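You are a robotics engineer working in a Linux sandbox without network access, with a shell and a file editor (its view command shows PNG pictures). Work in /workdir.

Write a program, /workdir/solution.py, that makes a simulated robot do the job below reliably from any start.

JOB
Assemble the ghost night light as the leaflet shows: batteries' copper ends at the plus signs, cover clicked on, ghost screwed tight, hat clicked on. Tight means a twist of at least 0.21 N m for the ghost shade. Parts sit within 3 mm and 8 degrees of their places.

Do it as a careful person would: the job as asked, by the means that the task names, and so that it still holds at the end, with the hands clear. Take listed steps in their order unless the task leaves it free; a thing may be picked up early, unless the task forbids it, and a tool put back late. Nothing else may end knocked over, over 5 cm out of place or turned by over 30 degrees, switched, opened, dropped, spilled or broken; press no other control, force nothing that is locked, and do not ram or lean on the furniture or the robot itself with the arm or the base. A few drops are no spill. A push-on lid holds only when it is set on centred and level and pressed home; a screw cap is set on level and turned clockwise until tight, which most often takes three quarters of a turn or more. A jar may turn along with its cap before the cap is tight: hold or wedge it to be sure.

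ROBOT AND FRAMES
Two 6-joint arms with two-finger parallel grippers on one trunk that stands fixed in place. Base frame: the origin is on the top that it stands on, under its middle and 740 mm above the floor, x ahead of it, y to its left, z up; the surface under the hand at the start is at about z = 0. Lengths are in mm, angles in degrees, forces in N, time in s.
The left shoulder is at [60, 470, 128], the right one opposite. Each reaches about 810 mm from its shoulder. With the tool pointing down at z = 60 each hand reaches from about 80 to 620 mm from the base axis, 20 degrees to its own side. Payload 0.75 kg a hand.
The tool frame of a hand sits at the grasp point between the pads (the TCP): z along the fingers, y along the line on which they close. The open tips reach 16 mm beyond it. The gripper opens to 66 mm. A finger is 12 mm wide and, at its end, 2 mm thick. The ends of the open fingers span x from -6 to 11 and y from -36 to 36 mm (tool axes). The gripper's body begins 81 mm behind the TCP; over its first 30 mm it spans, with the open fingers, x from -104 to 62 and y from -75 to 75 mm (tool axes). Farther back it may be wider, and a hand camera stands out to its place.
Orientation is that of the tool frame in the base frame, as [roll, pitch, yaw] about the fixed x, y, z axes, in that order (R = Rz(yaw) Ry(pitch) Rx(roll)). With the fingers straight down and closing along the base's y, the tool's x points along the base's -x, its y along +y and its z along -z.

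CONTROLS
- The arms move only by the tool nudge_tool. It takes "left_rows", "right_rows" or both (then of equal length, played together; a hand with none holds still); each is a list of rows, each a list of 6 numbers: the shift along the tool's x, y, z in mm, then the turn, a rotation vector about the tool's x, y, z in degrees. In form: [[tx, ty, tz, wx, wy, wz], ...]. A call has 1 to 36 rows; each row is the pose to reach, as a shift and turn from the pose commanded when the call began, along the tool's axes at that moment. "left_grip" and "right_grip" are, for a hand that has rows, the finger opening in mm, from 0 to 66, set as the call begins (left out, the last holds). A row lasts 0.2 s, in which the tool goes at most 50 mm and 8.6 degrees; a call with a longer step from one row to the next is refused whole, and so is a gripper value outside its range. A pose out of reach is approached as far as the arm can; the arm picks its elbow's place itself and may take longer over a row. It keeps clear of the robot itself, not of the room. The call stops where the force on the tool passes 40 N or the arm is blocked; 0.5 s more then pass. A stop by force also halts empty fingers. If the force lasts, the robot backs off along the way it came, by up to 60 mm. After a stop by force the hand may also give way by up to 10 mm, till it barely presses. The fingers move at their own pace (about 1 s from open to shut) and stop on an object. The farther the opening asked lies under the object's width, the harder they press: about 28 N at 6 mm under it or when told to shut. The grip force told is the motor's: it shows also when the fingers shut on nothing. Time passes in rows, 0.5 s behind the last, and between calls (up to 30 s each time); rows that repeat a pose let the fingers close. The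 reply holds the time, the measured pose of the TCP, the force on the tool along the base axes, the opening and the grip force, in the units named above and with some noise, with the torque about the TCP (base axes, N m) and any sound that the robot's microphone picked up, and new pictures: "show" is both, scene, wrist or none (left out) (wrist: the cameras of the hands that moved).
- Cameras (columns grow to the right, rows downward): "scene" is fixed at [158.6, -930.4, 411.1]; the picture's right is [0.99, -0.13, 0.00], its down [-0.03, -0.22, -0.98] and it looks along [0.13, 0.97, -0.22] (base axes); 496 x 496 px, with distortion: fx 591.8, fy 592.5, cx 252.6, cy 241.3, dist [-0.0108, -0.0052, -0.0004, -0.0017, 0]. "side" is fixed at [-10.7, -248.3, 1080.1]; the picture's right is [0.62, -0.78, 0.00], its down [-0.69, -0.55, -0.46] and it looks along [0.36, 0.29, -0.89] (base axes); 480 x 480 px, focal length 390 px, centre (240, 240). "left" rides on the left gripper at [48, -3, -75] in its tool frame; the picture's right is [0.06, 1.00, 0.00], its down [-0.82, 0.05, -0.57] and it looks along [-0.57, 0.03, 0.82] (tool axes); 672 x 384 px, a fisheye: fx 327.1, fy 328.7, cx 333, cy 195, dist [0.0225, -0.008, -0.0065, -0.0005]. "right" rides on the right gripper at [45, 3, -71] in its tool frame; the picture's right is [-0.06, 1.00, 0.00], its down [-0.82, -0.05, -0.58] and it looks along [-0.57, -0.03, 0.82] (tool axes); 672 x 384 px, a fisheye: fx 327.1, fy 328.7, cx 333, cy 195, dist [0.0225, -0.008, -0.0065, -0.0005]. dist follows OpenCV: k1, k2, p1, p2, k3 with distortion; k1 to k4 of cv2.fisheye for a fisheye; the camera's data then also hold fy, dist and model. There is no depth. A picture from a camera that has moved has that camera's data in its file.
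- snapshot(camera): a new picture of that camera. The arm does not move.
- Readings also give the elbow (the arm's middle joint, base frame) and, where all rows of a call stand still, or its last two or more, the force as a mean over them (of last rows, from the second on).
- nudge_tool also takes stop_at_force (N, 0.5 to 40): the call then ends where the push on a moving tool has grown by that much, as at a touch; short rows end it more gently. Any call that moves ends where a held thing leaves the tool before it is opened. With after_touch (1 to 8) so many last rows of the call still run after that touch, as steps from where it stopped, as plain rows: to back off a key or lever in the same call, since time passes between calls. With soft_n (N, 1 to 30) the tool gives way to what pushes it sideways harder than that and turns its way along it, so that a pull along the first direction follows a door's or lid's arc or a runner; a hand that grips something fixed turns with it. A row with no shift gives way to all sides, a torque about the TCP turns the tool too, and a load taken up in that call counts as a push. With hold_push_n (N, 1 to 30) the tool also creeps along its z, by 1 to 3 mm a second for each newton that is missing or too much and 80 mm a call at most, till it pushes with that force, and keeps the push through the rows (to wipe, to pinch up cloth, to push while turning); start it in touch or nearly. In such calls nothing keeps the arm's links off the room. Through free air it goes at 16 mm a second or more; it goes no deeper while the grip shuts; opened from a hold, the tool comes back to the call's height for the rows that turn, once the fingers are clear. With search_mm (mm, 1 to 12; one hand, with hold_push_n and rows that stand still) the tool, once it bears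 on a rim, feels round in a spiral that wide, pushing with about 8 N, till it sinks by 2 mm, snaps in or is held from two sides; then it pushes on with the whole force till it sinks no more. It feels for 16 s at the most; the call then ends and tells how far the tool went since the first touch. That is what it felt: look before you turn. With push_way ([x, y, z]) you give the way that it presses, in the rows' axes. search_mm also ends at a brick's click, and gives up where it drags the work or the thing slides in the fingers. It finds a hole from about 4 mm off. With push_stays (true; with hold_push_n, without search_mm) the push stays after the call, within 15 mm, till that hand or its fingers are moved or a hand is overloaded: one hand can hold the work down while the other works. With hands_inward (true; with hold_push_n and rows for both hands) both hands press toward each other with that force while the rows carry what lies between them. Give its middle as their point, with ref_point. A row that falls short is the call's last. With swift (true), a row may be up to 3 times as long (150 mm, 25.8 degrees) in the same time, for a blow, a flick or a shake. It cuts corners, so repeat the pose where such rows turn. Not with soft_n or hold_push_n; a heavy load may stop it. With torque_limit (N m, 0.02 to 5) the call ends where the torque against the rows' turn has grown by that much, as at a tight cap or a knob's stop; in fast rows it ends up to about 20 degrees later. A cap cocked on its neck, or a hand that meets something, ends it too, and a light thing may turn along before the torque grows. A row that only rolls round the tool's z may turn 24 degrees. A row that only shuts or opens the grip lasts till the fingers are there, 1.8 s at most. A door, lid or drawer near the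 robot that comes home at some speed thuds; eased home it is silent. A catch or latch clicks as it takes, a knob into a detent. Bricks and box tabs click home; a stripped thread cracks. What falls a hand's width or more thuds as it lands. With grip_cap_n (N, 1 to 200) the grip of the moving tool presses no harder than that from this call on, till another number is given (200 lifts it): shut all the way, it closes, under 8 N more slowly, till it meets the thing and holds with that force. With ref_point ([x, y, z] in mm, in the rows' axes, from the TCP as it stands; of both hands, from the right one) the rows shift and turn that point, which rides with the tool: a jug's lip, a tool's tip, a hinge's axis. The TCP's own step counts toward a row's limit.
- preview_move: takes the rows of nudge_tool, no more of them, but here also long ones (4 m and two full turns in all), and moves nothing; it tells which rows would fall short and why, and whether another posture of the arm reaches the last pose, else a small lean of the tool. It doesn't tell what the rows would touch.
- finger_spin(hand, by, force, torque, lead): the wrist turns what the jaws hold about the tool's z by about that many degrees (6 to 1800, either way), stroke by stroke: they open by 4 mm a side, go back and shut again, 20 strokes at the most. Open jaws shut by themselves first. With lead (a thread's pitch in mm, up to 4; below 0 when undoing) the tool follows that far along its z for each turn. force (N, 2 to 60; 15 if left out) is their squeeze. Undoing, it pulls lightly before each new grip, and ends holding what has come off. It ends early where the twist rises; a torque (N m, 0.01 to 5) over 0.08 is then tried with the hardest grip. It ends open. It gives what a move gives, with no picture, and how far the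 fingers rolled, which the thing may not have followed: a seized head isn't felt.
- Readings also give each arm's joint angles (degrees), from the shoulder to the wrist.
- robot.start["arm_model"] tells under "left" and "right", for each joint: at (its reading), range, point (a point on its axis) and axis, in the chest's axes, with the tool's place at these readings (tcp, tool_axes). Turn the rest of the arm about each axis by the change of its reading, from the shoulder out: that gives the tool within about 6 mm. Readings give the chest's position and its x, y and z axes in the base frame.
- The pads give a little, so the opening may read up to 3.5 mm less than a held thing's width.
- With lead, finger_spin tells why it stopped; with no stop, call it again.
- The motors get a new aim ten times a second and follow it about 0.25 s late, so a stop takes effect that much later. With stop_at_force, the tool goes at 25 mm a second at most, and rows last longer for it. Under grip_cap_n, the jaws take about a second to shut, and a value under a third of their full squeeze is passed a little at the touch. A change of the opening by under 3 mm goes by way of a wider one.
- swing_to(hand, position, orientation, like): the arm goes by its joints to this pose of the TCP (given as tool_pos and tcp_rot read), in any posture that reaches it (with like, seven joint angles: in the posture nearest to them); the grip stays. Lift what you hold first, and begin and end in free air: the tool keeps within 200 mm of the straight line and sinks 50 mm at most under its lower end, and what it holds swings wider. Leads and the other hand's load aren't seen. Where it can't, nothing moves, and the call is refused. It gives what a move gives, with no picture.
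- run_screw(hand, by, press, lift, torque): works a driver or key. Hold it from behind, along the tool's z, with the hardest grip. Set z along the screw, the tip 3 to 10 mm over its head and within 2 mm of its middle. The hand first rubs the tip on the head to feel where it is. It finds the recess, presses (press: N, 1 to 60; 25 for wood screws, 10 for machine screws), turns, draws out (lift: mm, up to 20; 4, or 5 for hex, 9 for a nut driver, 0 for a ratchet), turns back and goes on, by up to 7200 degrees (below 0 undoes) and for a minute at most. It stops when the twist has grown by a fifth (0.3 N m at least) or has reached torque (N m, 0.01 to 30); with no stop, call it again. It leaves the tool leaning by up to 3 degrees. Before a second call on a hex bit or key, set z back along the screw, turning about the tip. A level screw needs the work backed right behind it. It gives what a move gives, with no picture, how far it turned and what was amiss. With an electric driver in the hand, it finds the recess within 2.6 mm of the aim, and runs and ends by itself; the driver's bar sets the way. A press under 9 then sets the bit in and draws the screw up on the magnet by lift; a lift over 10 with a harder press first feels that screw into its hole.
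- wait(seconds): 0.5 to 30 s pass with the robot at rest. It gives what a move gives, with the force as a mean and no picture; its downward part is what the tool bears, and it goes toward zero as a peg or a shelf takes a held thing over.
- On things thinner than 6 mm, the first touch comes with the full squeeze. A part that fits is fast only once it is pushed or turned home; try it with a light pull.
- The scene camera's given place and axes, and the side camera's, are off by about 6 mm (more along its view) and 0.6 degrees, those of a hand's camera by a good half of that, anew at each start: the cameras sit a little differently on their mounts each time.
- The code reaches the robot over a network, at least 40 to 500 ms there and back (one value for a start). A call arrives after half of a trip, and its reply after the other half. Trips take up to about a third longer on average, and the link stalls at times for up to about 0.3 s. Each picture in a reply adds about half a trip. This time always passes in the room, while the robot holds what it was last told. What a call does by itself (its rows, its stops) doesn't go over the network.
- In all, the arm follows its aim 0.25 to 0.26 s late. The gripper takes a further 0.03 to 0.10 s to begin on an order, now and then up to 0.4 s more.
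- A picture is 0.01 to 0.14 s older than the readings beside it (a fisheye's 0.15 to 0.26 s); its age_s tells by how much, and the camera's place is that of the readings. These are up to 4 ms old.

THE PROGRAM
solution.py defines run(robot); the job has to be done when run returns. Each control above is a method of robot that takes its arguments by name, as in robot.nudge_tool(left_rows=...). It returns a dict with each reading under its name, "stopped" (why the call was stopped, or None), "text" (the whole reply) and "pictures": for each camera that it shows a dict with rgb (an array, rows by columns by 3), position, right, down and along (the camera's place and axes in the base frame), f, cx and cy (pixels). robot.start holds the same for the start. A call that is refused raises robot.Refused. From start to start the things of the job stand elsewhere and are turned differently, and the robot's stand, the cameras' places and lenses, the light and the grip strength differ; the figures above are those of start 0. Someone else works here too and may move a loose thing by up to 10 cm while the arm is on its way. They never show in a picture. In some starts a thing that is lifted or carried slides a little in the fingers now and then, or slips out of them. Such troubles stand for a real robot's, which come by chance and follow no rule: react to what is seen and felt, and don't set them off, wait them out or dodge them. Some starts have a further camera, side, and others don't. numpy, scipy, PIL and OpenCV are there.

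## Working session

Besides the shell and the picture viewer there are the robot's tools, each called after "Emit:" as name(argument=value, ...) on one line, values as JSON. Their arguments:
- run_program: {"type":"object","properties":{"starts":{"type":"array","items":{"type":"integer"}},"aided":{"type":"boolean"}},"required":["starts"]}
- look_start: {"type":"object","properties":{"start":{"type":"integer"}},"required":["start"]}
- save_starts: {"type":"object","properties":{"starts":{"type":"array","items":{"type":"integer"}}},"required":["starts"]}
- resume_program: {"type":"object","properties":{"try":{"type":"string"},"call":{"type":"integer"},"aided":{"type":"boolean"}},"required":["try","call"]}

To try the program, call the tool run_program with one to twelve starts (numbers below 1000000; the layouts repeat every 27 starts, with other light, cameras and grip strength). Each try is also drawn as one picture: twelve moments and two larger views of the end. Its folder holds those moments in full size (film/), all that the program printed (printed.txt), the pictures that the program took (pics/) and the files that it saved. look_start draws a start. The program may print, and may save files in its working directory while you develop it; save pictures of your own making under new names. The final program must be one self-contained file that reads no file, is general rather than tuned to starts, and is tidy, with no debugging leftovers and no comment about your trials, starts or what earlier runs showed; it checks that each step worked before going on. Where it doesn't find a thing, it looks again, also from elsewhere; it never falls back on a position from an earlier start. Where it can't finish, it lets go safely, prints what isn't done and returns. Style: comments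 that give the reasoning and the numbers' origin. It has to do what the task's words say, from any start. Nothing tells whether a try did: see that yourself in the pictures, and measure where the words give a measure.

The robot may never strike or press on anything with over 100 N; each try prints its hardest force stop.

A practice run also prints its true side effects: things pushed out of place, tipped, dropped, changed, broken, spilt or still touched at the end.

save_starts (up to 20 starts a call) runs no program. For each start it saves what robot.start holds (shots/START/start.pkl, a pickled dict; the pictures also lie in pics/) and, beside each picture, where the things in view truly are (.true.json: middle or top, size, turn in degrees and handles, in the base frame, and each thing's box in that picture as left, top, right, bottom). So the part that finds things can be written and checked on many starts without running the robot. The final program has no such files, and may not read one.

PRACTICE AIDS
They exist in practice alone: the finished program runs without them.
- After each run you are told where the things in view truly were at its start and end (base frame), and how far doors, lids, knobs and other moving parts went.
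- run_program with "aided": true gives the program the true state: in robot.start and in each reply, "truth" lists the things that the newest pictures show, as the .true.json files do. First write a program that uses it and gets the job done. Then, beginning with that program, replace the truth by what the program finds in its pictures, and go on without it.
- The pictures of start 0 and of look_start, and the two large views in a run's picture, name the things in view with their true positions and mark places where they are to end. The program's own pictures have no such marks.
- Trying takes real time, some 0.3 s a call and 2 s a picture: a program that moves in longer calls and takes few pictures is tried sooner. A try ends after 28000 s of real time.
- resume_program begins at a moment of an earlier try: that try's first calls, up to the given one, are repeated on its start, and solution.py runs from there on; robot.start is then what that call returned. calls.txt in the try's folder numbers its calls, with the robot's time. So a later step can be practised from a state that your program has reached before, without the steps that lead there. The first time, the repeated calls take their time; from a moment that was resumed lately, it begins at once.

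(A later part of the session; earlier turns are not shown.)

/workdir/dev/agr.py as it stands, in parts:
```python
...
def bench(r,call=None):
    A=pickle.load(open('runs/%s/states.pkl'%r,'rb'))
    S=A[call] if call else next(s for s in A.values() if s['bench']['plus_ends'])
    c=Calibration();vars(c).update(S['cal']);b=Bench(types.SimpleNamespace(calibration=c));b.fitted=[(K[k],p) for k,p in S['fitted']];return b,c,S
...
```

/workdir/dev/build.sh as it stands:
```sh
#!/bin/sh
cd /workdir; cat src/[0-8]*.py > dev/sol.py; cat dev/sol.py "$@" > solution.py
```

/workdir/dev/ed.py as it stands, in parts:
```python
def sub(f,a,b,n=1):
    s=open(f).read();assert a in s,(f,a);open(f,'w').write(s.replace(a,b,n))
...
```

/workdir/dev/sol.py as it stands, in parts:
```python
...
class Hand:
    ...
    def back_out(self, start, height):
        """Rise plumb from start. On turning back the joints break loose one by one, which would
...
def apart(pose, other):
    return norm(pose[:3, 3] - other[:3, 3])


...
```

```bash
cd /workdir && cat src/70_job* src/80_run*; cat dev/trace.py dev/y2.py dev/bdrop.py dev/lg.sh
```

```text
# ------------------------------------------------------------------- the job

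# The last joint turns 175 degrees either way.
STROKE_END = 165.0
# The thread runs freely for two turns but its last 30 degrees, over which the twist rises.
FREE_RUN = 685.0
# The job asks for 0.21 N m. The cover is twisted out of its snap from about 0.35.
TIGHT = 0.265


def screwed(angle):
    return shift(0, 0, THREAD_PITCH * angle / 360) @ turn(Z * angle)


class Job:
    """The steps of the leaflet. `kind` is the part being worked on, `held` its pose in the hand."""

    def __init__(self, robot):
        self.hand = Hand(robot)
        self.bench = Bench(self.hand)
        self.kind = self.held = self.last_seen = None
        self.turned = self.attempt = 0

    # Picking up and carrying

    def watch(self, reach, spread=None, shape=None):
        """See the part again where it should lie: someone may have moved it."""
        pose = spot(self.hand.look(), shape or self.kind.shape, self.last_seen, reach, spread or self.kind.spread)
        if pose is None:
            raise Trouble(f"the {self.kind.name} isn't where it was")
        self.last_seen = pose
        return pose

    def watch_lying(self, reach):
        """From close by, a part on its side shows little more than its top, which tells nothing new."""
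        if norm(carry(self.last_seen, Z * self.kind.grip_height) - self.hand.eye) < 120:
            return self.last_seen
        return self.watch(reach, (8, 8, 8, 1, 1, 0.01), self.kind.fallen.shape)

    def measure_battery(self, heading):
        """A battery may lie on the wooden rest, or with one end on it: look from both its
        sides, first from the one that is harder to reach."""
        hand, back = self.hand, shift(0, 0, -135)
        facing = tool_pose(self.last_seen[:3, 3], heading, -8)
        swing = X * np.copysign(12, facing[:3, 1] @ (facing[:3, 3] - SHOULDER))
        view = within_reach(facing @ turn(swing) @ back, ahead=135)
        self.bench.cross_to(view, grip=WIDE_OPEN)
        sighting = self.watch(30), hand.eye
        hand.travel(view @ inv(back) @ turn(-2 * swing) @ back)
        self.last_seen = triangulated_battery([sighting, (self.watch(30), hand.eye)])
        return self.last_seen[2, 3]

    def watch_battery(self, reach, height):
        """Its size in the picture tells a battery's height only from close by; then it is about
        as good as the height that was measured, and their mean is good to 0.7 mm."""
        pose, eye = self.watch(reach, (8, 8, 4, 0.01, 0.05, 10)), self.hand.eye
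        if norm(pose[:3, 3] - eye) < 120:
            height = (height + pose[2, 3]) / 2
        self.last_seen = along_sight(pose, eye, height if height > BATTERY_RADIUS + 1.8 else BATTERY_RADIUS)
        return self.last_seen

    def fetch(self, kind):
        """Pick up a part, unless it is still held from the last try."""
        if self.holding():
            return
        hand, self.kind = self.hand, kind
        self.last_seen = self.bench.claim(kind, self.last_seen)
        opening, way = choose_grasp(kind, self.last_seen, self.bench.obstacles())
        move, watch = self.bench.cross_to, self.watch_lying if tilt_of(self.last_seen) > 60 else self.watch
        if kind is BATTERY:
            move, watch = hand.travel, partial(self.watch_battery, height=self.measure_battery(way[0]))
            opening, (_, _, along) = choose_grasp(kind, self.last_seen, self.bench.obstacles())
            way = way[0], 0, along
        # From this far back the fingertips are 10 mm over the part's top.
        clear = kind.top - kind.grip_height + TIP + 10
        move(grasp_at(kind, self.last_seen, *way) @ shift(0, 0, -clear - 35), grip=opening)
        # The joints' lag stays the same only while they keep moving one way, so each move goes down.
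        # They creep on by the last 1.5 mm.
        for back, reach in ((clear, 30), (8, 20), (1.5, 12)):
            goal = within_reach(grasp_at(kind, watch(reach), *way) @ shift(0, 0, -back))
            hand.approach(goal)
            hand.align(goal @ shift(0, 0, max(goal[2, 3] - hand.pose[2, 3], 0)), 0.8 if back < 5 else 2.0, sink=back < 5)
        # A fingertip may catch on an edge beside the part: then try a little higher.
        for reach in (8, 30, 30):
            held = centred(kind, inv(hand.pose) @ watch(reach))
            if kind.widths[0] < hand.grip(0) < kind.widths[1]:
                self.held = held
                return
            hand.grip(opening)
            hand.back_out(hand.pose, 1.5)
        hand.back_out(hand.pose, 50)
        raise Trouble(f"the fingers missed the {kind.name}")

    def holding(self):
        if self.held is not None and self.hand.opening < 4:
            self.last_seen, self.held = self.hand.pose, None
        return self.held is not None

    def carry_to(self, goal):
        self.bench.carry_to(goal, carry(self.held, self.kind.shape.points))

    def set_down(self, doubt=0):
        """Stand the part where one stood at first, `doubt` mm too high. A battery's place may be on the wooden rest."""
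        kind = self.kind
        places = [pose[:3, 3] for other, pose in self.bench.homes if (other is BATTERY) == (kind is BATTERY)]
        rest = raised(choose_rest(kind, self.held, places, self.bench.obstacles()), 2 + doubt + 4 * (kind is BATTERY))
        self.carry_to(raised(rest, 30))
        for height in (12, 0):
            self.hand.approach(raised(rest, height), pace=4)
        self.let_go(WIDE_OPEN if kind is HAT else kind.openings[-1])

    def let_go(self, opening):
        self.last_seen, self.held = self.hand.pose, None
        self.hand.grip(opening)
        self.hand.back_out(self.last_seen, 80)

    # Putting in place. A seat is a part's pose in the base's axes.

    def inspect(self):
        """See how the part sits in the fingers, where it may slide or swing, and the base past it."""
        hand, kind = self.hand, self.kind
        picture = hand.look()
        unmoved = (1.5, 0.3, 3, 0.01, 0.05, 1) if kind is BATTERY else (1.5, 0.3, 1, 0.5, 4, 3)
        slid = [(drop, 40, (6, 0.5, 6, 1, 12, 10)) for drop in np.arange(0, kind.top - kind.grip_height + TIP, 12)]
        for drop, reach, spread in [(0, 8, unmoved)] + slid:
            guess = raised(self.held, drop)
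            pose = spot(picture, kind.shape, hand.pose @ guess, reach, spread, within=guess)
            if pose is not None:
                self.held = inv(hand.pose) @ pose
                # With a blurry camera a battery looks up to 4 mm nearer than it is.
                if kind is BATTERY and -4.5 < self.held[2, 3] - guess[2, 3] < 3:
                    self.held = along_sight(self.held, hand.mount[:3, 3], guess[2, 3])
                picture.hide(kind.shape, inv(hand.mount) @ self.held)
                self.bench.sight_base(picture)
                return
        self.set_down(doubt=10)
        raise Trouble(f"the {kind.name} doesn't sit right in the fingers")

    def tool_for(self, seat):
        return self.bench.base @ seat @ inv(self.held)

    def easiest(self, seats):
        """Of seats that come to the same, the one that suits the wrist best."""
        seats = [seat for seat in seats if reachable(self.tool_for(seat)) and tilt_of(self.tool_for(seat)) > 145]
        if not seats or (self.kind is BATTERY and abs(self.held[0, 3]) > 9):
            self.set_down()
            raise Trouble(f"the {self.kind.name} can't be brought to its place as it is held")
        return min(seats, key=lambda seat: norm(joints_for(self.tool_for(seat))[[3, 5]] * (3, 1)))

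    def hover(self, seat, heights):
        """Bring the part down over its seat, looking again at each height."""
        self.carry_to(raised(self.tool_for(seat), heights[0]))
        for height in heights[1:]:
            self.inspect()
            self.hand.approach(raised(self.tool_for(seat), height))

    def height_over(self, seat):
        return (self.hand.pose @ self.held)[2, 3] - seat[2, 3]

    def lower(self, seat, push, till=-12.0):
        """Go down in small steps till the part snaps in, bears `push` N or is `till` mm over
        its seat. True if it snapped."""
        hand = self.hand
        while not hand.snapped and self.height_over(seat) > till and hand.push < push and hand.lag < 16:
            # Once the part bears on something, steering would only build up a push to the side.
            # A battery brushes its contacts with up to 7 N.
            free = self.height_over(seat) > 4 and hand.push < (8 if self.kind is BATTERY else 4)
            hand.nudge(hand.steering(self.tool_for(seat), self.held[:3, 3]) * 0.8 * free + (0, 0, -2, 0, 0, 0))
        return hand.snapped

    def seat_cover(self, seat, push):
        """If the cover's plug catches on the rim, stir it. If it is in and doesn't snap, the jaws
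        hold it askew: open them, and press on its plate with their tips."""
        hand = self.hand
        if not self.lower(seat, 4) and self.height_over(seat) > 2:
            hand.stir(self.tool_for(seat), self.held[:3, 3])
        if not self.lower(seat, push) and self.height_over(seat) < 2.5:
            hand.ease_off(0)
            hand.grip(55)
            if not (hand.snapped or hand.press(push + 6)):
                hand.ease_off()
                hand.grip(0)

    def snap_in(self, seat, push):
        """Press the part home, or lift it off again. The snaps take about half of the `push` allowed."""
        hand = self.hand
        hand.snapped = False
        (self.seat_cover if self.kind is COVER else self.lower)(seat, push)
        # A pull would lift a battery in its clips.
        hand.ease_off(0 if self.kind is BATTERY else 7)
        if not hand.snapped:
            hand.back_out(hand.pose, 25)
        return hand.snapped

    def seen_in(self, kind, seat):
        bench = self.bench
        for view in [None] + BASE_VIEWS:
            picture = bench.view((*bench.base[:2, 3], CROSSING_HEIGHT + 30), *view[1:]) if view else self.hand.look()
            pose = spot(picture, kind.shape, bench.base @ seat, 10, (3, 3, 0.1, 0.1, 0.1, kind.spread[5]))
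            if pose is not None and apart(pose, bench.base @ seat) < 3:
                return True
        return False

    def leave_in(self, seat, opening):
        """Let go of the part, and count it as fitted if it is seen in its seat or was heard to snap in and stay."""
        self.let_go(opening)
        if not (self.seen_in(self.kind, seat) or self.hand.snapped):
            raise Trouble(f"the {self.kind.name} doesn't sit in its place")
        self.bench.fitted.append((self.kind, seat))
        self.last_seen = None

    # The steps

    def insert_battery(self):
        self.fetch(BATTERY)
        bed = len(self.bench.fitted)
        seat = shift((-BED_X, BED_X)[bed], 0, BATTERY_SEAT) @ turn(Z * 90 * self.bench.plus_ends[bed])
        # A battery's roll is of no account: take the one that leaves the jaws level.
        across = Y * np.sign(self.held[1, 1])
        self.held = moved(self.held, np.r_[0, 0, 0, np.cross(self.held[:3, 1], across) / DEG])
        # The bed's slanting contacts take it from 3 mm toward plus to 2 mm toward minus: each try aims anew.
        aim = self.easiest([seat @ shift(X * (0.6, -1, 2)[self.attempt % 3])])
        self.hover(aim, (48, 32, 20))
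        if not self.snap_in(aim, 17):
            # If it is held too deep, the fingertips reach the floor first: so every other try takes it afresh.
            if self.attempt % 2:
                self.set_down()
            raise Trouble("the battery didn't snap in")
        self.leave_in(seat, 20)

    def close_cover(self):
        """The cover looks square, but the plug under it is oblong: each try is a quarter turn on."""
        self.fetch(COVER)
        seat = self.easiest([raised(turn(Z * yaw), COVER_SEAT) for yaw in (0, 180)])
        self.hover(seat, (42, 26, 14))
        if not self.snap_in(seat, 14):
            self.held = self.held @ turn(Z * 90)
            raise Trouble("the cover didn't snap on")
        self.hand.popped = False
        self.leave_in(seat, 55)
        self.bench.shape = CLOSED_SHAPE
        self.bench.sight_base(self.hand.look())

    def set_ghost(self):
        self.fetch(GHOST)
        seat = self.easiest([raised(turn(Z * yaw), GHOST_LOOSE) for yaw in range(0, 360, 15)])
        self.hover(seat, (45, 29, 17))
        # The neck goes 6 mm into the ghost before the threads meet. It sinks the last bit by itself, and so sits level.
        self.hand.snapped = False
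        self.lower(seat, 5, till=2.5)
        self.hand.ease_off()
        if self.height_over(seat) > 4.5:
            self.hand.back_out(self.hand.pose, 25)
            raise Trouble("the ghost didn't go over the neck")
        self.leave_in(seat, WIDE_OPEN)

    @property
    def wrist(self):
        """The last joint's angle: it falls as the hand turns clockwise."""
        return joints_for(self.hand.reading)[5]

    def twist(self, angle, pace, torque):
        """Turn the ghost on, following its thread. True if the twist rose to `torque`."""
        hand = self.hand
        height, before = hand.aim[2, 3], self.wrist
        with suppress(Stopped):
            hand.roll(min(angle, joints_for(hand.aim)[5] + STROKE_END), pace, THREAD_PITCH, torque_limit=torque)
        # The last joint's friction adds up to 0.08 N m to the reading.
        risen = "torque" in (hand.reply["stopped"] or "") or hand.reply["left_moment"][2] > torque + 0.08
        # The torque counts from a call's start, so leave the wrist slack. A stop also drops the push: renew it.
        slack = hand.aim @ turn(Z * (joints_for(hand.aim)[5] - self.wrist - 0.5))
        hand.send([raised(slack, height - slack[2, 3] - THREAD_PITCH * (before - self.wrist) / 360)] * 2)
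        self.turned += before - self.wrist
        self.bench.fitted[-1] = GHOST, self.bench.fitted[-1][1] @ screwed(self.wrist - before)
        return risen

    def reach_round_ghost(self):
        """The grasp on the thread's axis with which a stroke begins. The camera's errors turn
        with the hand, so they drop out of the mean of two looks half a turn apart."""
        hand = self.hand
        self.last_seen = self.bench.base @ self.bench.fitted[-1][1]
        heading = bearing(self.last_seen[:3, 3] - SHOULDER) + STROKE_END - 3
        self.bench.cross_to(tool_pose(self.last_seen[:3, 3] + Z * (GHOST.grip_height + 58), heading - 180), grip=WIDE_OPEN)
        for back in (25, 2):
            hand.approach(tool_pose(self.watch(15)[:3, 3] + Z * (GHOST.grip_height + back), heading - 180))
        place = self.watch(8)[:3, 3]
        hand.roll(-180, 15)
        return tool_pose((place + self.watch(12)[:3, 3]) / 2 + Z * GHOST.grip_height, heading)

    def tighten(self):
        """True if the ghost came tight within this stroke. Some 7 N of push keep the cover in its
        snap under the twist. The turn is slow, as a stop comes 0.15 s late, and past where it is due
        it goes in short steps. A rise 15 degrees before that may be the joints' doing, and has to come twice."""
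        hand, rises = self.hand, 0
        hand.press(7)
        while rises < 2 and self.wrist > 12 - STROKE_END:
            risen = self.twist(np.clip(FREE_RUN + 32 - self.turned, 10, 43), 1.25, TIGHT)
            rises = rises + 1 + (self.turned > FREE_RUN + 15) if risen else 0
        hand.ease_off(0)
        return rises >= 2

    def screw_ghost(self):
        hand, bench, stops, tight = self.hand, self.bench, 0, False
        grasp = self.reach_round_ghost()
        for _ in range(8):
            free = self.turned < FREE_RUN - 10 and stops < 2
            hand.align(grasp, 0.4)
            # In a light grip the ghost keeps its own axis; a firm one would lever the cover out of its snap.
            if not GHOST.widths[0] < hand.grip(0, 8 if free else 200) < GHOST.widths[1]:
                break
            if free:
                stops += self.twist(FREE_RUN - self.turned, 8, 0.15)
            else:
                tight = self.tighten()
            if tight or hand.popped:
                break
            hand.grip(WIDE_OPEN)
            hand.roll(joints_for(hand.aim)[5] - STROKE_END, 20)
        self.let_go(WIDE_OPEN)
        if not tight:
            raise Trouble("the ghost didn't come tight")
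        self.last_seen = bench.base @ bench.fitted[-1][1]
        if self.turned < FREE_RUN and self.watch(15, (8, 8, 5, 2, 2, 10))[2, 3] > GHOST_SEAT + 3:
            raise Trouble("the ghost jams short of its seat")
        bench.fitted[-1] = GHOST, level(bench.fitted[-1][1], GHOST_SEAT)
        self.last_seen = None

    def latch_cover(self):
        """If the cover was heard to pop out of its snap, press it home again with the fingertips,
        on a corner of its plate. The hand leans, so that its body stays over the ghost and the hat."""
        hand, bench = self.hand, self.bench
        if not hand.popped or bench.shape is not CLOSED_SHAPE or self.holding():
            return
        corners = [bench.base @ tool_pose(carry(turn(Z * heading), (-42, 0, GHOST_SEAT)), heading, 36) @ shift(-7, 0, -TIP)
                   for heading in (-135, -45, 45, 135)]
        corners = [goal for goal in corners if reachable(goal) and np.allclose(goal, within_reach(goal))]
        for goal in sorted(corners, key=lambda goal: abs(joints_for(goal)[3])):
            bench.cross_to(goal @ shift(0, 0, -70), grip=0)
            for back in (30, 10):
                hand.approach(goal @ shift(0, 0, -back))
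            hand.align(goal, 1.5)
            hand.popped = not hand.press(16)
            hand.back_out(hand.pose, 10)
            hand.travel(goal @ shift(0, 0, -70))
            if not hand.popped:
                return
        hand.popped = False
        print("Not sure that the cover is clicked on: a pop was heard, and no snap since.")

    def put_hat(self):
        self.fetch(HAT)
        seat = self.easiest([raised(turn(Z * yaw), GHOST_SEAT + HAT_ON_GHOST) for yaw in range(0, 360, 15)])
        # The hat catches on the ghost's knob from about 1.3 mm off: each further try aims a little to another side.
        aim = shift(carry(turn(Z * 137 * self.attempt), X * 1.2 * bool(self.attempt))) @ seat
        self.hover(aim, (45, 29, 17))
        if not self.snap_in(aim, 8):
            raise Trouble("the hat didn't snap on")
        self.leave_in(seat, 38)

    def persist(self, step):
        """Try a step till it works out, but don't keep running into something."""
        for self.attempt in range(10):
            try:
                self.latch_cover()
                return step()
            except (Trouble, Stopped) as trouble:
                why = trouble
            if self.hand.knocks > 2:
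                break
        raise Stuck(why)

    def withdraw(self):
        """Put down what is still held, and take the hand clear of the work."""
        with suppress(Stopped):
            if self.holding():
                self.set_down()
        with suppress(Stopped):
            self.bench.cross_to(tool_pose(*LOOKOUTS[0]), grip=WIDE_OPEN)


def run(robot):
    job = Job(robot)
    steps = {"finding the base and the parts": job.bench.survey,
             "first battery in": job.insert_battery,
             "second battery in": job.insert_battery,
             "cover clicked on": job.close_cover,
             "ghost set on": job.set_ghost,
             "ghost screwed tight": job.screw_ghost,
             "hat clicked on": job.put_hat,
             "cover still latched": job.latch_cover}
    try:
        park_right_arm(robot)
        for name in list(steps):
            job.persist(steps[name])
            del steps[name]
    except (Stuck, robot.Refused) as why:
        print(f"Can't finish: {why}. Not done: {', '.join(steps)}.")
    finally:
        job.withdraw()

# ---- dev tracing
import pickle as _pk
np.set_printoptions(precision=1,suppress=True,linewidth=200)
_LOG=open('log.txt','w');_PICS=[]
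def log(*a): print(*[('['+' '.join('%.1f'%v for v in x)+']' if isinstance(x,np.ndarray) and x.ndim==1 else '%.2f'%x if isinstance(x,float) else x) for x in a],file=_LOG,flush=True)
_JOB=[];_STATES={};_SEEN={};_K={k.name:k for k in (BATTERY,COVER,GHOST,HAT)}
def getstate(J):
    h,b=J.hand,J.bench;c=h.calibration
    return dict(job={**{k:v for k,v in vars(J).items() if k not in('hand','bench')},'kind':J.kind and J.kind.name},hand={k:getattr(h,k) for k in('aim','given_mount','mount','snapped','popped')},
      cal=dict(errors=c.errors.copy(),sights=list(c.sights),first_base=c.first_base),bench=dict(play=b.play,plus_ends=b.plus_ends),closed=b.shape is CLOSED_SHAPE,homes=[(k.name,p) for k,p in b.homes],loose=[(k.name,p) for k,p in b.loose],fitted=[(k.name,p) for k,p in b.fitted])
def restore(robot,S):
    if 'left' not in robot.start.get('pictures',{}) or 'left_tool_pos' not in robot.start:
        robot.start={**robot.wait(seconds=.5),'pictures':robot.snapshot(camera='left')['pictures']}
    J=Job(robot);h,b=J.hand,J.bench;vars(J).update(S['job']);J.kind=_K.get(J.kind);vars(h).update(S['hand']);vars(h.calibration).update(S['cal']);vars(b).update(S['bench'])
    b.shape=CLOSED_SHAPE if S['closed'] else base_shape(b.plus_ends);b.loose=[(_K[k],p) for k,p in S['loose']];b.homes=[(_K[k],p) for k,p in S['homes']];b.fitted=[(_K[k],p) for k,p in S['fitted']];_JOB.append(J);return J
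class Spy:
    def __init__(s,robot): s.r=robot;s.start=robot.start;s.Refused=robot.Refused;s.n=0;s.last=robot.start;[_SEEN.setdefault(t['name'],[]).append(t['centre']) for t in robot.start.get('truth',[])]
    def __getattr__(s,name):
        def f(**k):
            if _JOB: _STATES[s.n]=getstate(_JOB[0])
            r=getattr(s.r,name)(**k);s.n+=1;s.last=r
            if name=='snapshot':
                for t in r.get('truth',[]):
                    if all(norm(np.subtract(t['centre'],c))>25 for c in _SEEN.setdefault(t['name'],[])):
                        if len(_SEEN[t['name']])>=1+('batt' in t['name']) and norm(np.subtract(t['centre'],_SEEN.get(NAMES['base'],[[0,0,0]])[0])[:2])>20 and t['name']!='leaflet' and not(_JOB and _JOB[0].held is not None and NAMES[_JOB[0].kind.name]==t['name']): log('MOVED #%d'%s.n,t['name'],t['centre'],t['yaw'],t['tilt'])
                        _SEEN[t['name']].append(t['centre'])
            if name=='snapshot': return r
            o={a:b for a,b in k.items() if not a.endswith('rows')}
            extra={a:b for a,b in r.items() if a not in s.start and a not in('left_mean force','right_mean force','stops so far') and 'joints allow' not in a and 'stopped' not in a and 'hardest' not in a}
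            if 'left_tool_pos' in r:
                log('  #%d t%.0f'%(s.n,r['time']),name[:5],np.array(k['left_rows'][-1]) if 'left_rows' in k else '',o or '','@',np.array(r['left_tool_pos']),'F',np.round(r['left_ft_force']).astype(int).tolist(),'M',np.round(np.array(r['left_moment'])*100).astype(int).tolist(),'g',r['left_grip_width'],r['stopped'] or '',extra or '')
            return r
        return f
_look=Hand.look
def _l(s,*a,**k):
    p=_look(s,*a,**k);p.index=len(_PICS);_PICS.append(dict(call=s.robot.n,reading=p.reading,pose=p.pose,mount=s.mount,opening=s.opening,fits=[]));return p
Hand.look=_l
_fit=Picture.fit
def _name(shape): return next((n for n,v in globals().items() if v is shape),'FINGERS' if isinstance(shape,FingerEdges) else 'base')
def _f(s,shape,expected,spread,*a,**k):
    F=_fit(s,shape,expected,spread,*a,**k);s.lastfit=F
    if hasattr(s,'index'):_PICS[s.index]['fits'].append((_name(shape),expected,F.pose,F.match,F.seen))
    return F
Picture.fit=_f
_spot=spot
def spot(p,shape,guess,*a,**k):
    r=_spot(p,shape,guess,*a,**k);F=p.lastfit;log('spot',p.index,_name(shape)[:-6],gap(p.pose@F.pose,guess),'z',float((p.pose@F.pose)[2,3]),'m',float(F.match),'s',float(F.seen),'FAIL' if r is None else '');return r
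NAMES={'base':'night light base','battery':'green battery','cover':'bulb cover','ghost':'ghost shade','hat':'witch hat'}
def tr(robot,*names): return [(t['centre'],t['yaw'],t['tilt']) for t in robot.last.get('truth',[]) if t['name'] in [NAMES[n] for n in names]]
def wrap(cls,name,after):
    old=getattr(cls,name)
    def f(s,*a,**k):
        try: r=old(s,*a,**k)
        except (Trouble,Stopped) as e:
            if not hasattr(e,'told'): e.told=1;log('TROUBLE in',name,e)
            raise
        after(s,r,*a);return r
    setattr(cls,name,f)
wrap(Bench,'sight_base',lambda s,r,p:log('base',p.index,r,to_step(s.play),*([float(p.lastfit.match),float(p.lastfit.seen)] if hasattr(p,'lastfit') else [])))
wrap(Bench,'survey',lambda s,r:log('SURVEY',to_step(s.base),s.plus_ends,[(k.name,p[:3,3].round().tolist()) for k,p in s.loose]))
wrap(Bench,'locate',lambda s,r,*a:log('LOCATE #%d'%s.hand.robot.n,a[0].name,carry(r,a[0].shape.middle),'t%.0f a%.0f'%(tilt_of(r),bearing(r[:,2])),tr(s.hand.robot,a[0].name)))
wrap(Job,'fetch',lambda s,r,*a:log('FETCHED',s.kind.name,to_step(turn(Y*180)@s.held),tr(s.hand.robot,s.kind.name)))
wrap(Job,'inspect',lambda s,r:log('held',to_step(turn(Y*180)@s.held),carry(s.hand.pose@s.held,s.kind.shape.middle),[t for t in tr(s.hand.robot,s.kind.name) if t[0][2]>25]))
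wrap(Job,'snap_in',lambda s,r,seat,*a:log('LOWER',s.kind.name,r,gap(s.hand.pose@s.held,s.bench.base@seat),tr(s.hand.robot,s.kind.name,'base')))
wrap(Job,'seen_in',lambda s,r,*a:log('CHECKED' if r else 'UNSEEN',s.kind.name,tr(s.hand.robot,s.kind.name)))
for _n in ('insert_battery','close_cover','set_ghost','put_hat','screw_ghost','latch_cover'): wrap(Job,_n,lambda s,r,*a:None)
def dump(): _pk.dump(_PICS,open('pics.pkl','wb'));_pk.dump(_STATES,open('states.pkl','wb'))
wrap(Job,'twist',lambda s,r,*a:log('twist',r,a,s.hand.popped,float(s.turned),tr(s.hand.robot,'ghost','cover')))
_tri=triangulated_battery
def triangulated_battery(S):
    r=_tri(S);log('TRI',float(r[2,3]),float(np.arcsin(r[2,0])/DEG));return r
_cg=choose_grasp
def choose_grasp(k,p,o):
    r=_cg(k,p,o);log('GRASP',k.name,r[0],np.array(r[1],float),'cost',float(grasp_cost(k,grasp_at(k,p,*r[1]),r[0],o)));return r
_cr=choose_rest
def choose_rest(k,h,pl,o):
    r=_cr(k,h,pl,o);log('REST',k.name,r[:3,3],'tool tilt %.0f part tilt %.0f'%(180-tilt_of(r),tilt_of(r@h)),joints_for(r));return r
_run=run;_init=Job.__init__
def _i(s,r): _init(s,r);_JOB.append(s)
Job.__init__=_i
def run(robot):
    try: _run(Spy(robot))
    finally: dump()
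def run(robot):
    robot=Spy(robot);J=Job(robot);_JOB.append(J);park_right_arm(robot);J.bench.survey();g=np.random.default_rng(int(robot.start['left_tool_pos'][0]*10))
    try:
        for n in range(7):
            def again():
                J.fetch(BATTERY)
                seat=shift(-BED_X,0,BATTERY_SEAT)@turn(Z*90*J.bench.plus_ends[0])
                across = Y * np.sign(J.held[1, 1]);J.held = moved(J.held, np.r_[0, 0, 0, np.cross(J.held[:3, 1], across) / DEG])
                aim=J.easiest([seat])
                J.carry_to(J.tool_for(shift(g.uniform(-20,50),g.uniform(-30,30),48)@aim@turn(Z*g.uniform(-40,40))))
            J.persist(again);log('RESULT got it after',J.attempt,tr(robot,'base'))
            J.hand.grip(66);J.hand.grip(0);J.hand.look();log('DROP #%d'%robot.n,tr(robot,'battery','base'))
    except Stuck as e: log('RESULT stuck',e)
    finally: dump()
#!/bin/sh
# lg.sh RUNPREFIX PATTERN
for r in runs/$1*; do echo "== $r"; grep -E "$2" $r/log.txt | sed 's/\.0,/,/g; s/\.0\]/]/g; s/), (/ /g; s/, /,/g; s/np.float64//g' | cut -c1-${3:-170}; done
```

```bash
cd /workdir && cat dev/ed.py && cat > /tmp/e.py <<'E'
import sys; sys.path.insert(0,'dev')
from ed import *
sub('src/70_job.py','''                self.held = held
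                return
''','''                self.held = held
                if apart(self.last_seen, self.bench.base) < 55:
                    hand.back_out(hand.pose, 9)
                return
''')
E
./py /tmp/e.py && dev/build.sh dev/trace.py dev/y2.py && ls runs | tail -5
```

```text
def sub(f,a,b,n=1):
    s=open(f).read();assert a in s,(f,a);open(f,'w').write(s.replace(a,b,n))
def redef(f,name,new,indent='    '):
    """replace a def (with decorators kept) by new text"""
    import re
    s=open(f).read();m=re.search(r'^%sdef %s\(.*?\n(?=\n*(?:%s[^\s]|[^\s]|\Z))'%(indent,name,indent),s,re.S|re.M);assert m,name
    open(f,'w').write(s[:m.start()]+new+s[m.end():])
047_start25
048_start1
049_start12
049_start20
049_start3
```

Emit:
run_program(starts=[48,49,50,51,52,53,54,55,56,57])

```text
start 48: the program ran to its end; ended at 499 s after 304 calls; force stops 0; side effects: none; picture: runs/050_start48/film.png
truly, at the start (base frame, mm): green battery middle [150.0, 134.0, 7.0], turned -167.0 degrees; green battery middle [280.0, 390.0, 7.0], turned -44.0 degrees; bulb cover middle [378.0, 345.0, 11.0], turned -96.0 degrees; ghost shade middle [400.0, 46.0, 48.0], turned 15.0 degrees; witch hat middle [299.0, -7.0, 23.0], turned -94.0 degrees; potion stand middle [316.0, -297.0, 10.0], turned -90.0 degrees; eyeball stopper middle [211.0, -359.0, 25.0], turned -90.0 degrees; leaflet middle [595.0, -297.0, 133.0], turned -90.0 degrees; pumpkin stopper middle [211.0, -315.0, 26.0], turned -90.0 degrees; night light base middle [311.0, 183.0, 15.0], turned -90.0 degrees; oval potion bottle middle [211.0, -212.0, 35.0], turned -110.0 degrees; round potion bottle middle [366.0, -132.0, 35.0], turned -70.0 degrees; leaflet middle [625.0, 153.0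, 133.0], turned -91.0 degrees; six-sided potion bottle middle [211.0, -137.0, 35.0], turned -75.0 degrees; square potion bottle middle [291.0, -92.0, 35.0], turned -115.0 degrees
truly, at the end (base frame, mm): green battery middle [296.0, 183.0, 17.0], turned -91.0 degrees; green battery middle [326.0, 183.0, 17.0], turned -91.0 degrees; bulb cover middle [311.0, 183.0, 36.0], turned -90.0 degrees; ghost shade middle [311.0, 183.0, 82.0], turned 23.0 degrees; witch hat middle [311.0, 183.0, 146.0], turned -77.0 degrees; potion stand middle [316.0, -297.0, 10.0], turned -90.0 degrees; eyeball stopper middle [211.0, -359.0, 25.0], turned -90.0 degrees; leaflet middle [595.0, -297.0, 133.0], turned -90.0 degrees; pumpkin stopper middle [211.0, -315.0, 26.0], turned -90.0 degrees; night light base middle [311.0, 183.0, 15.0], turned -90.0 degrees; leaflet middle [625.0, 153.0, 133.0], turned -91.0 degrees; oval potion bottle middle [211.0, -212.0, 35.0], turned -110.0 degrees; round potion bottle middle [366.0, -132.0, 35.0], turned -70.0 degrees; six-sided potion bottle middle [211.0, -137.0, 35.0], turned -75.0 degrees; square potion bottle middle [291.0, -92.0, 35.0], turned -115.0 degrees

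start 49: the program ran to its end; ended at 643 s after 397 calls; force stops 0; side effects: none; picture: runs/050_start49/film.png
truly, at the start (base frame, mm): green battery middle [191.0, 127.0, 7.0], turned -110.0 degrees; green battery middle [434.0, 47.0, 7.0], turned 175.0 degrees; bulb cover middle [434.0, 353.0, 11.0], turned -129.0 degrees; ghost shade middle [170.0, 240.0, 48.0], turned 18.0 degrees; witch hat middle [261.0, 193.0, 23.0], turned -55.0 degrees; eyeball stopper middle [261.0, -359.0, 25.0], turned -90.0 degrees; potion stand middle [366.0, -297.0, 10.0], turned -90.0 degrees; pumpkin stopper middle [261.0, -315.0, 26.0], turned -90.0 degrees; leaflet middle [629.0, 309.0, 133.0], turned -96.0 degrees; leaflet middle [645.0, -297.0, 133.0], turned -90.0 degrees; oval potion bottle middle [261.0, -212.0, 35.0], turned -110.0 degrees; night light base middle [361.0, 183.0, 15.0], turned -90.0 degrees; round potion bottle middle [416.0, -132.0, 35.0], turned -70.0 degrees; six-sided potion bottle middle [261.0, -137.0, 35.0], turned -75.0 degrees; square potion bottle middle [341.0, -92.0, 35.0], turned -115.0 degrees
truly, at the end (base frame, mm): green battery middle [345.0, 183.0, 17.0], turned -89.0 degrees; green battery middle [375.0, 183.0, 17.0], turned -91.0 degrees; bulb cover middle [360.0, 183.0, 36.0], turned 90.0 degrees; ghost shade middle [360.0, 183.0, 82.0], turned 55.0 degrees; witch hat middle [360.0, 183.0, 146.0], turned 93.0 degrees; eyeball stopper middle [261.0, -359.0, 25.0], turned -90.0 degrees; potion stand middle [366.0, -297.0, 10.0], turned -90.0 degrees; pumpkin stopper middle [261.0, -315.0, 26.0], turned -90.0 degrees; leaflet middle [629.0, 309.0, 133.0], turned -96.0 degrees; night light base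 middle [360.0, 183.0, 15.0], turned -90.0 degrees; leaflet middle [645.0, -297.0, 133.0], turned -90.0 degrees; oval potion bottle middle [261.0, -212.0, 35.0], turned -110.0 degrees; round potion bottle middle [416.0, -132.0, 35.0], turned -70.0 degrees; six-sided potion bottle middle [261.0, -137.0, 35.0], turned -75.0 degrees; square potion bottle middle [341.0, -92.0, 35.0], turned -115.0 degrees

start 50: the program ran to its end; ended at 502 s after 312 calls; force stops 0; side effects: none; picture: runs/050_start50/film.png
truly, at the start (base frame, mm): green battery middle [277.0, 193.0, 7.0], turned -119.0 degrees; green battery middle [268.0, 345.0, 13.0], turned -174.0 degrees; bulb cover middle [487.0, 381.0, 11.0], turned 61.0 degrees; ghost shade middle [479.0, 153.0, 48.0], turned 38.0 degrees; witch hat middle [252.0, 65.0, 23.0], turned 31.0 degrees; eyeball stopper middle [261.0, -359.0, 25.0], turned -90.0 degrees; potion stand middle [366.0, -297.0, 10.0], turned -90.0 degrees; pumpkin stopper middle [261.0, -315.0, 26.0], turned -90.0 degrees; leaflet middle [645.0, -297.0, 133.0], turned -90.0 degrees; oval potion bottle middle [261.0, -212.0, 35.0], turned -110.0 degrees; night light base middle [361.0, 183.0, 15.0], turned -90.0 degrees; round potion bottle middle [416.0, -132.0, 35.0], turned -70.0 degrees; six-sided potion bottle middle [261.0, -137.0, 35.0], turned -75.0 degrees; leaflet middle [683.0, 244.0, 133.0], turned -90.0 degrees; square potion bottle middle [341.0, -92.0, 35.0], turned -115.0 degrees
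truly, at the end (base frame, mm): green battery middle [346.0, 183.0, 17.0], turned -91.0 degrees; green battery middle [376.0, 183.0, 17.0], turned -91.0 degrees; bulb cover middle [361.0, 183.0, 36.0], turned -91.0 degrees; ghost shade middle [361.0, 183.0, 82.0], turned -175.0 degrees; witch hat middle [361.0, 183.0, 146.0], turned 45.0 degrees; eyeball stopper middle [261.0, -359.0, 25.0], turned -90.0 degrees; potion stand middle [366.0, -297.0, 10.0], turned -90.0 degrees; pumpkin stopper middle [261.0, -315.0, 26.0], turned -90.0 degrees; night light base middle [361.0, 183.0, 15.0], turned -91.0 degrees; leaflet middle [645.0, -297.0, 133.0], turned -90.0 degrees; leaflet middle [683.0, 244.0, 133.0], turned -90.0 degrees; oval potion bottle middle [261.0, -212.0, 35.0], turned -110.0 degrees; round potion bottle middle [416.0, -132.0, 35.0], turned -70.0 degrees; six-sided potion bottle middle [261.0, -137.0, 35.0], turned -75.0 degrees; square potion bottle middle [341.0, -92.0, 35.0], turned -115.0 degrees

start 51: the program ran to its end; ended at 433 s after 303 calls; force stops 0; side effects: none; picture: runs/050_start51/film.png
truly, at the start (base frame, mm): green battery middle [283.0, 233.0, 7.0], turned 109.0 degrees; green battery middle [286.0, 435.0, 7.0], turned -34.0 degrees; bulb cover middle [373.0, 337.0, 11.0], turned 129.0 degrees; ghost shade middle [354.0, 25.0, 48.0], turned 33.0 degrees; witch hat middle [215.0, 35.0, 23.0], turned -119.0 degrees; square potion bottle middle [341.0, -92.0, 35.0], turned -115.0 degrees; six-sided potion bottle middle [261.0, -137.0, 35.0], turned -75.0 degrees; round potion bottle middle [416.0, -132.0, 35.0], turned -70.0 degrees; night light base middle [361.0, 183.0, 15.0], turned -90.0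 degrees; oval potion bottle middle [261.0, -212.0, 35.0], turned -110.0 degrees; potion stand middle [366.0, -297.0, 10.0], turned -90.0 degrees; pumpkin stopper middle [261.0, -315.0, 26.0], turned -90.0 degrees; leaflet middle [646.0, 154.0, 133.0], turned -96.0 degrees; eyeball stopper middle [261.0, -360.0, 25.0], turned -90.0 degrees
truly, at the end (base frame, mm): green battery middle [346.0, 183.0, 17.0], turned -91.0 degrees; green battery middle [375.0, 183.0, 16.0], turned -91.0 degrees; bulb cover middle [360.0, 183.0, 36.0], turned 90.0 degrees; ghost shade middle [360.0, 183.0, 82.0], turned 53.0 degrees; witch hat middle [360.0, 183.0, 146.0], turned -89.0 degrees; eyeball stopper middle [261.0, -360.0, 25.0], turned -90.0 degrees; pumpkin stopper middle [261.0, -315.0, 26.0], turned -90.0 degrees; potion stand middle [366.0, -297.0, 10.0], turned -90.0 degrees; night light base middle [360.0, 183.0, 15.0], turned -90.0 degrees; oval potion bottle middle [261.0, -212.0, 35.0], turned -110.0 degrees; six-sided potion bottle middle [261.0, -137.0, 35.0], turned -75.0 degrees; leaflet middle [646.0, 154.0, 133.0], turned -96.0 degrees; round potion bottle middle [416.0, -132.0, 35.0], turned -70.0 degrees; leaflet middle [645.0, -297.0, 133.0], turned -90.0 degrees; square potion bottle middle [341.0, -92.0, 35.0], turned -115.0 degrees

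start 52: the program ran to its end; ended at 516 s after 267 calls; force stops 0; side effects: none; picture: runs/050_start52/film.png
truly, at the start (base frame, mm): green battery middle [160.0, 255.0, 7.0], turned 88.0 degrees; green battery middle [95.0, 237.0, 7.0], turned 27.0 degrees; bulb cover middle [315.0, 361.0, 11.0], turned 162.0 degrees; ghost shade middle [169.0, 148.0, 48.0], turned -19.0 degrees; witch hat middle [258.0, 10.0, 23.0], turned 3.0 degrees; square potion bottle middle [291.0, -92.0, 35.0], turned -115.0 degrees; round potion bottle middle [366.0, -132.0, 35.0], turned -70.0 degrees; six-sided potion bottle middle [211.0, -137.0, 35.0], turned -75.0 degrees; night light base middle [311.0, 183.0, 15.0], turned -90.0 degrees; oval potion bottle middle [211.0, -212.0, 35.0], turned -110.0 degrees; potion stand middle [316.0, -297.0, 10.0], turned -90.0 degrees; pumpkin stopper middle [211.0, -315.0, 26.0], turned -90.0 degrees; leaflet middle [625.0, 254.0, 133.0], turned -88.0 degrees; eyeball stopper middle [211.0, -360.0, 25.0], turned -90.0 degrees
truly, at the end (base frame, mm): green battery middle [327.0, 183.0, 18.0], turned -91.0 degrees; green battery middle [297.0, 184.0, 16.0], turned -91.0 degrees; bulb cover middle [311.0, 183.0, 36.0], turned 90.0 degrees; ghost shade middle [311.0, 183.0, 82.0], turned -3.0 degrees; witch hat middle [311.0, 183.0, 146.0], turned 18.0 degrees; eyeball stopper middle [211.0, -360.0, 25.0], turned -90.0 degrees; pumpkin stopper middle [211.0, -315.0, 26.0], turned -90.0 degrees; potion stand middle [316.0, -297.0, 10.0], turned -90.0 degrees; leaflet middle [625.0, 254.0, 133.0], turned -88.0 degrees; night light base middle [311.0, 183.0, 15.0], turned -90.0 degrees; oval potion bottle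 middle [211.0, -212.0, 35.0], turned -110.0 degrees; leaflet middle [595.0, -297.0, 133.0], turned -90.0 degrees; round potion bottle middle [366.0, -132.0, 35.0], turned -70.0 degrees; six-sided potion bottle middle [211.0, -137.0, 35.0], turned -75.0 degrees; square potion bottle middle [291.0, -92.0, 35.0], turned -115.0 degrees

start 53: the program ran to its end; ended at 424 s after 299 calls; force stops 0; side effects: none; picture: runs/050_start53/film.png
truly, at the start (base frame, mm): green battery middle [234.0, 257.0, 10.0], turned 106.0 degrees; green battery middle [338.0, 93.0, 7.0], turned -38.0 degrees; bulb cover middle [399.0, 344.0, 11.0], turned -143.0 degrees; ghost shade middle [435.0, 191.0, 48.0], turned 66.0 degrees; witch hat middle [217.0, 136.0, 23.0], turned 81.0 degrees; potion stand middle [316.0, -297.0, 10.0], turned -90.0 degrees; eyeball stopper middle [211.0, -359.0, 25.0], turned -90.0 degrees; leaflet middle [595.0, -297.0, 133.0], turned -90.0 degrees; pumpkin stopper middle [211.0, -315.0, 26.0], turned -90.0 degrees; oval potion bottle middle [211.0, -212.0, 35.0], turned -110.0 degrees; round potion bottle middle [366.0, -132.0, 35.0], turned -70.0 degrees; night light base middle [311.0, 183.0, 15.0], turned -90.0 degrees; leaflet middle [620.0, 215.0, 133.0], turned -92.0 degrees; six-sided potion bottle middle [211.0, -137.0, 35.0], turned -75.0 degrees; square potion bottle middle [291.0, -92.0, 35.0], turned -115.0 degrees
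truly, at the end (base frame, mm): green battery middle [326.0, 184.0, 17.0], turned -89.0 degrees; green battery middle [296.0, 184.0, 17.0], turned -90.0 degrees; bulb cover middle [311.0, 184.0, 36.0], turned -90.0 degrees; ghost shade middle [311.0, 184.0, 82.0], turned -160.0 degrees; witch hat middle [311.0, 184.0, 146.0], turned 126.0 degrees; potion stand middle [316.0, -297.0, 10.0], turned -90.0 degrees; eyeball stopper middle [211.0, -359.0, 25.0], turned -90.0 degrees; leaflet middle [595.0, -297.0, 133.0], turned -90.0 degrees; night light base middle [311.0, 184.0, 15.0], turned -90.0 degrees; pumpkin stopper middle [211.0, -315.0, 26.0], turned -90.0 degrees; leaflet middle [620.0, 215.0, 133.0], turned -92.0 degrees; oval potion bottle middle [211.0, -212.0, 35.0], turned -110.0 degrees; round potion bottle middle [366.0, -132.0, 35.0], turned -70.0 degrees; six-sided potion bottle middle [211.0, -137.0, 35.0], turned -75.0 degrees; square potion bottle middle [291.0, -92.0, 35.0], turned -115.0 degrees

start 54: the program ran to its end; ended at 465 s after 276 calls; force stops 0; side effects: none; picture: runs/050_start54/film.png
truly, at the start (base frame, mm): green battery middle [469.0, 272.0, 7.0], turned 41.0 degrees; green battery middle [185.0, 245.0, 7.0], turned -142.0 degrees; bulb cover middle [315.0, 408.0, 11.0], turned 116.0 degrees; ghost shade middle [331.0, 64.0, 48.0], turned -1.0 degrees; witch hat middle [188.0, 18.0, 23.0], turned -145.0 degrees; eyeball stopper middle [211.0, -309.0, 25.0], turned -90.0 degrees; potion stand middle [316.0, -247.0, 10.0], turned -90.0 degrees; leaflet middle [595.0, -247.0, 133.0], turned -90.0 degrees; pumpkin stopper middle [211.0, -265.0, 26.0], turned -90.0 degrees; night light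 base middle [311.0, 233.0, 15.0], turned -90.0 degrees; oval potion bottle middle [211.0, -162.0, 35.0], turned -110.0 degrees; round potion bottle middle [366.0, -82.0, 35.0], turned -70.0 degrees; leaflet middle [619.0, 257.0, 133.0], turned -89.0 degrees
truly, at the end (base frame, mm): green battery middle [295.0, 232.0, 16.0], turned -89.0 degrees; green battery middle [326.0, 232.0, 16.0], turned -91.0 degrees; bulb cover middle [310.0, 232.0, 36.0], turned 90.0 degrees; ghost shade middle [310.0, 232.0, 82.0], turned 25.0 degrees; witch hat middle [310.0, 232.0, 146.0], turned -114.0 degrees; night light base middle [310.0, 232.0, 15.0], turned -90.0 degrees; leaflet middle [619.0, 257.0, 133.0], turned -89.0 degrees; eyeball stopper middle [211.0, -309.0, 25.0], turned -90.0 degrees; potion stand middle [316.0, -247.0, 10.0], turned -90.0 degrees; leaflet middle [595.0, -247.0, 133.0], turned -90.0 degrees; pumpkin stopper middle [211.0, -265.0, 26.0], turned -90.0 degrees; oval potion bottle middle [211.0, -162.0, 35.0], turned -110.0 degrees; round potion bottle middle [366.0, -82.0, 35.0], turned -70.0 degrees

start 55: the program ran to its end; ended at 469 s after 305 calls; force stops 0; side effects: none; picture: runs/050_start55/film.png
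truly, at the start (base frame, mm): green battery middle [167.0, 162.0, 7.0], turned -120.0 degrees; green battery middle [251.0, 382.0, 7.0], turned 48.0 degrees; bulb cover middle [442.0, 400.0, 11.0], turned 24.0 degrees; ghost shade middle [474.0, -18.0, 48.0], turned -148.0 degrees; witch hat middle [351.0, 54.0, 23.0], turned -93.0 degrees; eyeball stopper middle [261.0, -359.0, 25.0], turned -90.0 degrees; potion stand middle [366.0, -297.0, 10.0], turned -90.0 degrees; pumpkin stopper middle [261.0, -315.0, 26.0], turned -90.0 degrees; leaflet middle [645.0, -297.0, 133.0], turned -90.0 degrees; oval potion bottle middle [261.0, -212.0, 35.0], turned -110.0 degrees; night light base middle [361.0, 183.0, 15.0], turned -90.0 degrees; round potion bottle middle [416.0, -132.0, 35.0], turned -70.0 degrees; six-sided potion bottle middle [261.0, -137.0, 35.0], turned -75.0 degrees; square potion bottle middle [341.0, -92.0, 35.0], turned -115.0 degrees
truly, at the end (base frame, mm): green battery middle [346.0, 184.0, 18.0], turned -89.0 degrees; green battery middle [376.0, 183.0, 17.0], turned -91.0 degrees; bulb cover middle [360.0, 183.0, 36.0], turned 90.0 degrees; ghost shade middle [360.0, 183.0, 82.0], turned -136.0 degrees; witch hat middle [360.0, 183.0, 146.0], turned -78.0 degrees; eyeball stopper middle [261.0, -359.0, 25.0], turned -90.0 degrees; potion stand middle [366.0, -297.0, 10.0], turned -90.0 degrees; pumpkin stopper middle [261.0, -315.0, 26.0], turned -90.0 degrees; night light base middle [360.0, 183.0, 15.0], turned -90.0 degrees; leaflet middle [645.0, -297.0, 133.0], turned -90.0 degrees; leaflet middle [651.0, 204.0, 133.0], turned -92.0 degrees; oval potion bottle middle [261.0, -212.0, 35.0], turned -110.0 degrees; round potion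 bottle middle [416.0, -132.0, 35.0], turned -70.0 degrees; six-sided potion bottle middle [261.0, -137.0, 35.0], turned -75.0 degrees; square potion bottle middle [341.0, -92.0, 35.0], turned -115.0 degrees

start 56: the program ran to its end; ended at 427 s after 303 calls; force stops 0; side effects: none; picture: runs/050_start56/film.png
truly, at the start (base frame, mm): green battery middle [288.0, 287.0, 13.0], turned -70.0 degrees; green battery middle [274.0, 100.0, 7.0], turned -17.0 degrees; bulb cover middle [310.0, 455.0, 11.0], turned 132.0 degrees; ghost shade middle [376.0, 38.0, 48.0], turned -135.0 degrees; witch hat middle [240.0, 4.0, 23.0], turned 8.0 degrees; square potion bottle middle [341.0, -92.0, 35.0], turned -115.0 degrees; six-sided potion bottle middle [261.0, -137.0, 35.0], turned -75.0 degrees; round potion bottle middle [416.0, -132.0, 35.0], turned -70.0 degrees; night light base middle [361.0, 183.0, 15.0], turned -90.0 degrees; oval potion bottle middle [261.0, -212.0, 35.0], turned -110.0 degrees; leaflet middle [594.0, 223.0, 133.0], turned -88.0 degrees; potion stand middle [366.0, -297.0, 10.0], turned -90.0 degrees; pumpkin stopper middle [261.0, -315.0, 26.0], turned -90.0 degrees; eyeball stopper middle [261.0, -360.0, 25.0], turned -90.0 degrees
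truly, at the end (base frame, mm): green battery middle [376.0, 183.0, 16.0], turned -91.0 degrees; green battery middle [346.0, 183.0, 17.0], turned -90.0 degrees; bulb cover middle [361.0, 183.0, 36.0], turned 90.0 degrees; ghost shade middle [361.0, 183.0, 82.0], turned -119.0 degrees; witch hat middle [361.0, 183.0, 146.0], turned 38.0 degrees; eyeball stopper middle [261.0, -360.0, 25.0], turned -90.0 degrees; pumpkin stopper middle [261.0, -315.0, 26.0], turned -90.0 degrees; potion stand middle [366.0, -297.0, 10.0], turned -90.0 degrees; leaflet middle [594.0, 223.0, 133.0], turned -88.0 degrees; night light base middle [361.0, 183.0, 15.0], turned -90.0 degrees; oval potion bottle middle [261.0, -212.0, 35.0], turned -110.0 degrees; six-sided potion bottle middle [261.0, -137.0, 35.0], turned -75.0 degrees; round potion bottle middle [416.0, -132.0, 35.0], turned -70.0 degrees; leaflet middle [645.0, -297.0, 133.0], turned -90.0 degrees; square potion bottle middle [341.0, -92.0, 35.0], turned -115.0 degrees

start 57: the program ran to its end; ended at 425 s after 300 calls; force stops 0; side effects: none; picture: runs/050_start57/film.png
truly, at the start (base frame, mm): green battery middle [456.0, 156.0, 7.0], turned -13.0 degrees; green battery middle [188.0, 236.0, 7.0], turned -114.0 degrees; bulb cover middle [309.0, 464.0, 11.0], turned 179.0 degrees; ghost shade middle [406.0, -14.0, 48.0], turned -78.0 degrees; witch hat middle [186.0, 158.0, 23.0], turned -143.0 degrees; eyeball stopper middle [261.0, -359.0, 25.0], turned -90.0 degrees; potion stand middle [366.0, -297.0, 10.0], turned -90.0 degrees; pumpkin stopper middle [261.0, -315.0, 26.0], turned -90.0 degrees; leaflet middle [645.0, -297.0, 133.0], turned -90.0 degrees; oval potion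 bottle middle [261.0, -212.0, 35.0], turned -110.0 degrees; night light base middle [361.0, 183.0, 15.0], turned -90.0 degrees; round potion bottle middle [416.0, -132.0, 35.0], turned -70.0 degrees; six-sided potion bottle middle [261.0, -137.0, 35.0], turned -75.0 degrees; square potion bottle middle [341.0, -92.0, 35.0], turned -115.0 degrees
truly, at the end (base frame, mm): green battery middle [346.0, 184.0, 16.0], turned -90.0 degrees; green battery middle [376.0, 184.0, 17.0], turned -90.0 degrees; bulb cover middle [361.0, 184.0, 36.0], turned 90.0 degrees; ghost shade middle [361.0, 184.0, 82.0], turned -59.0 degrees; witch hat middle [361.0, 184.0, 146.0], turned -112.0 degrees; eyeball stopper middle [261.0, -359.0, 25.0], turned -90.0 degrees; potion stand middle [366.0, -297.0, 10.0], turned -90.0 degrees; pumpkin stopper middle [261.0, -315.0, 26.0], turned -90.0 degrees; night light base middle [361.0, 184.0, 15.0], turned -90.0 degrees; leaflet middle [645.0, -297.0, 133.0], turned -90.0 degrees; oval potion bottle middle [261.0, -212.0, 35.0], turned -110.0 degrees; leaflet middle [663.0, 152.0, 133.0], turned -86.0 degrees; round potion bottle middle [416.0, -132.0, 35.0], turned -70.0 degrees; six-sided potion bottle middle [261.0, -137.0, 35.0], turned -75.0 degrees; square potion bottle middle [341.0, -92.0, 35.0], turned -115.0 degrees
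```

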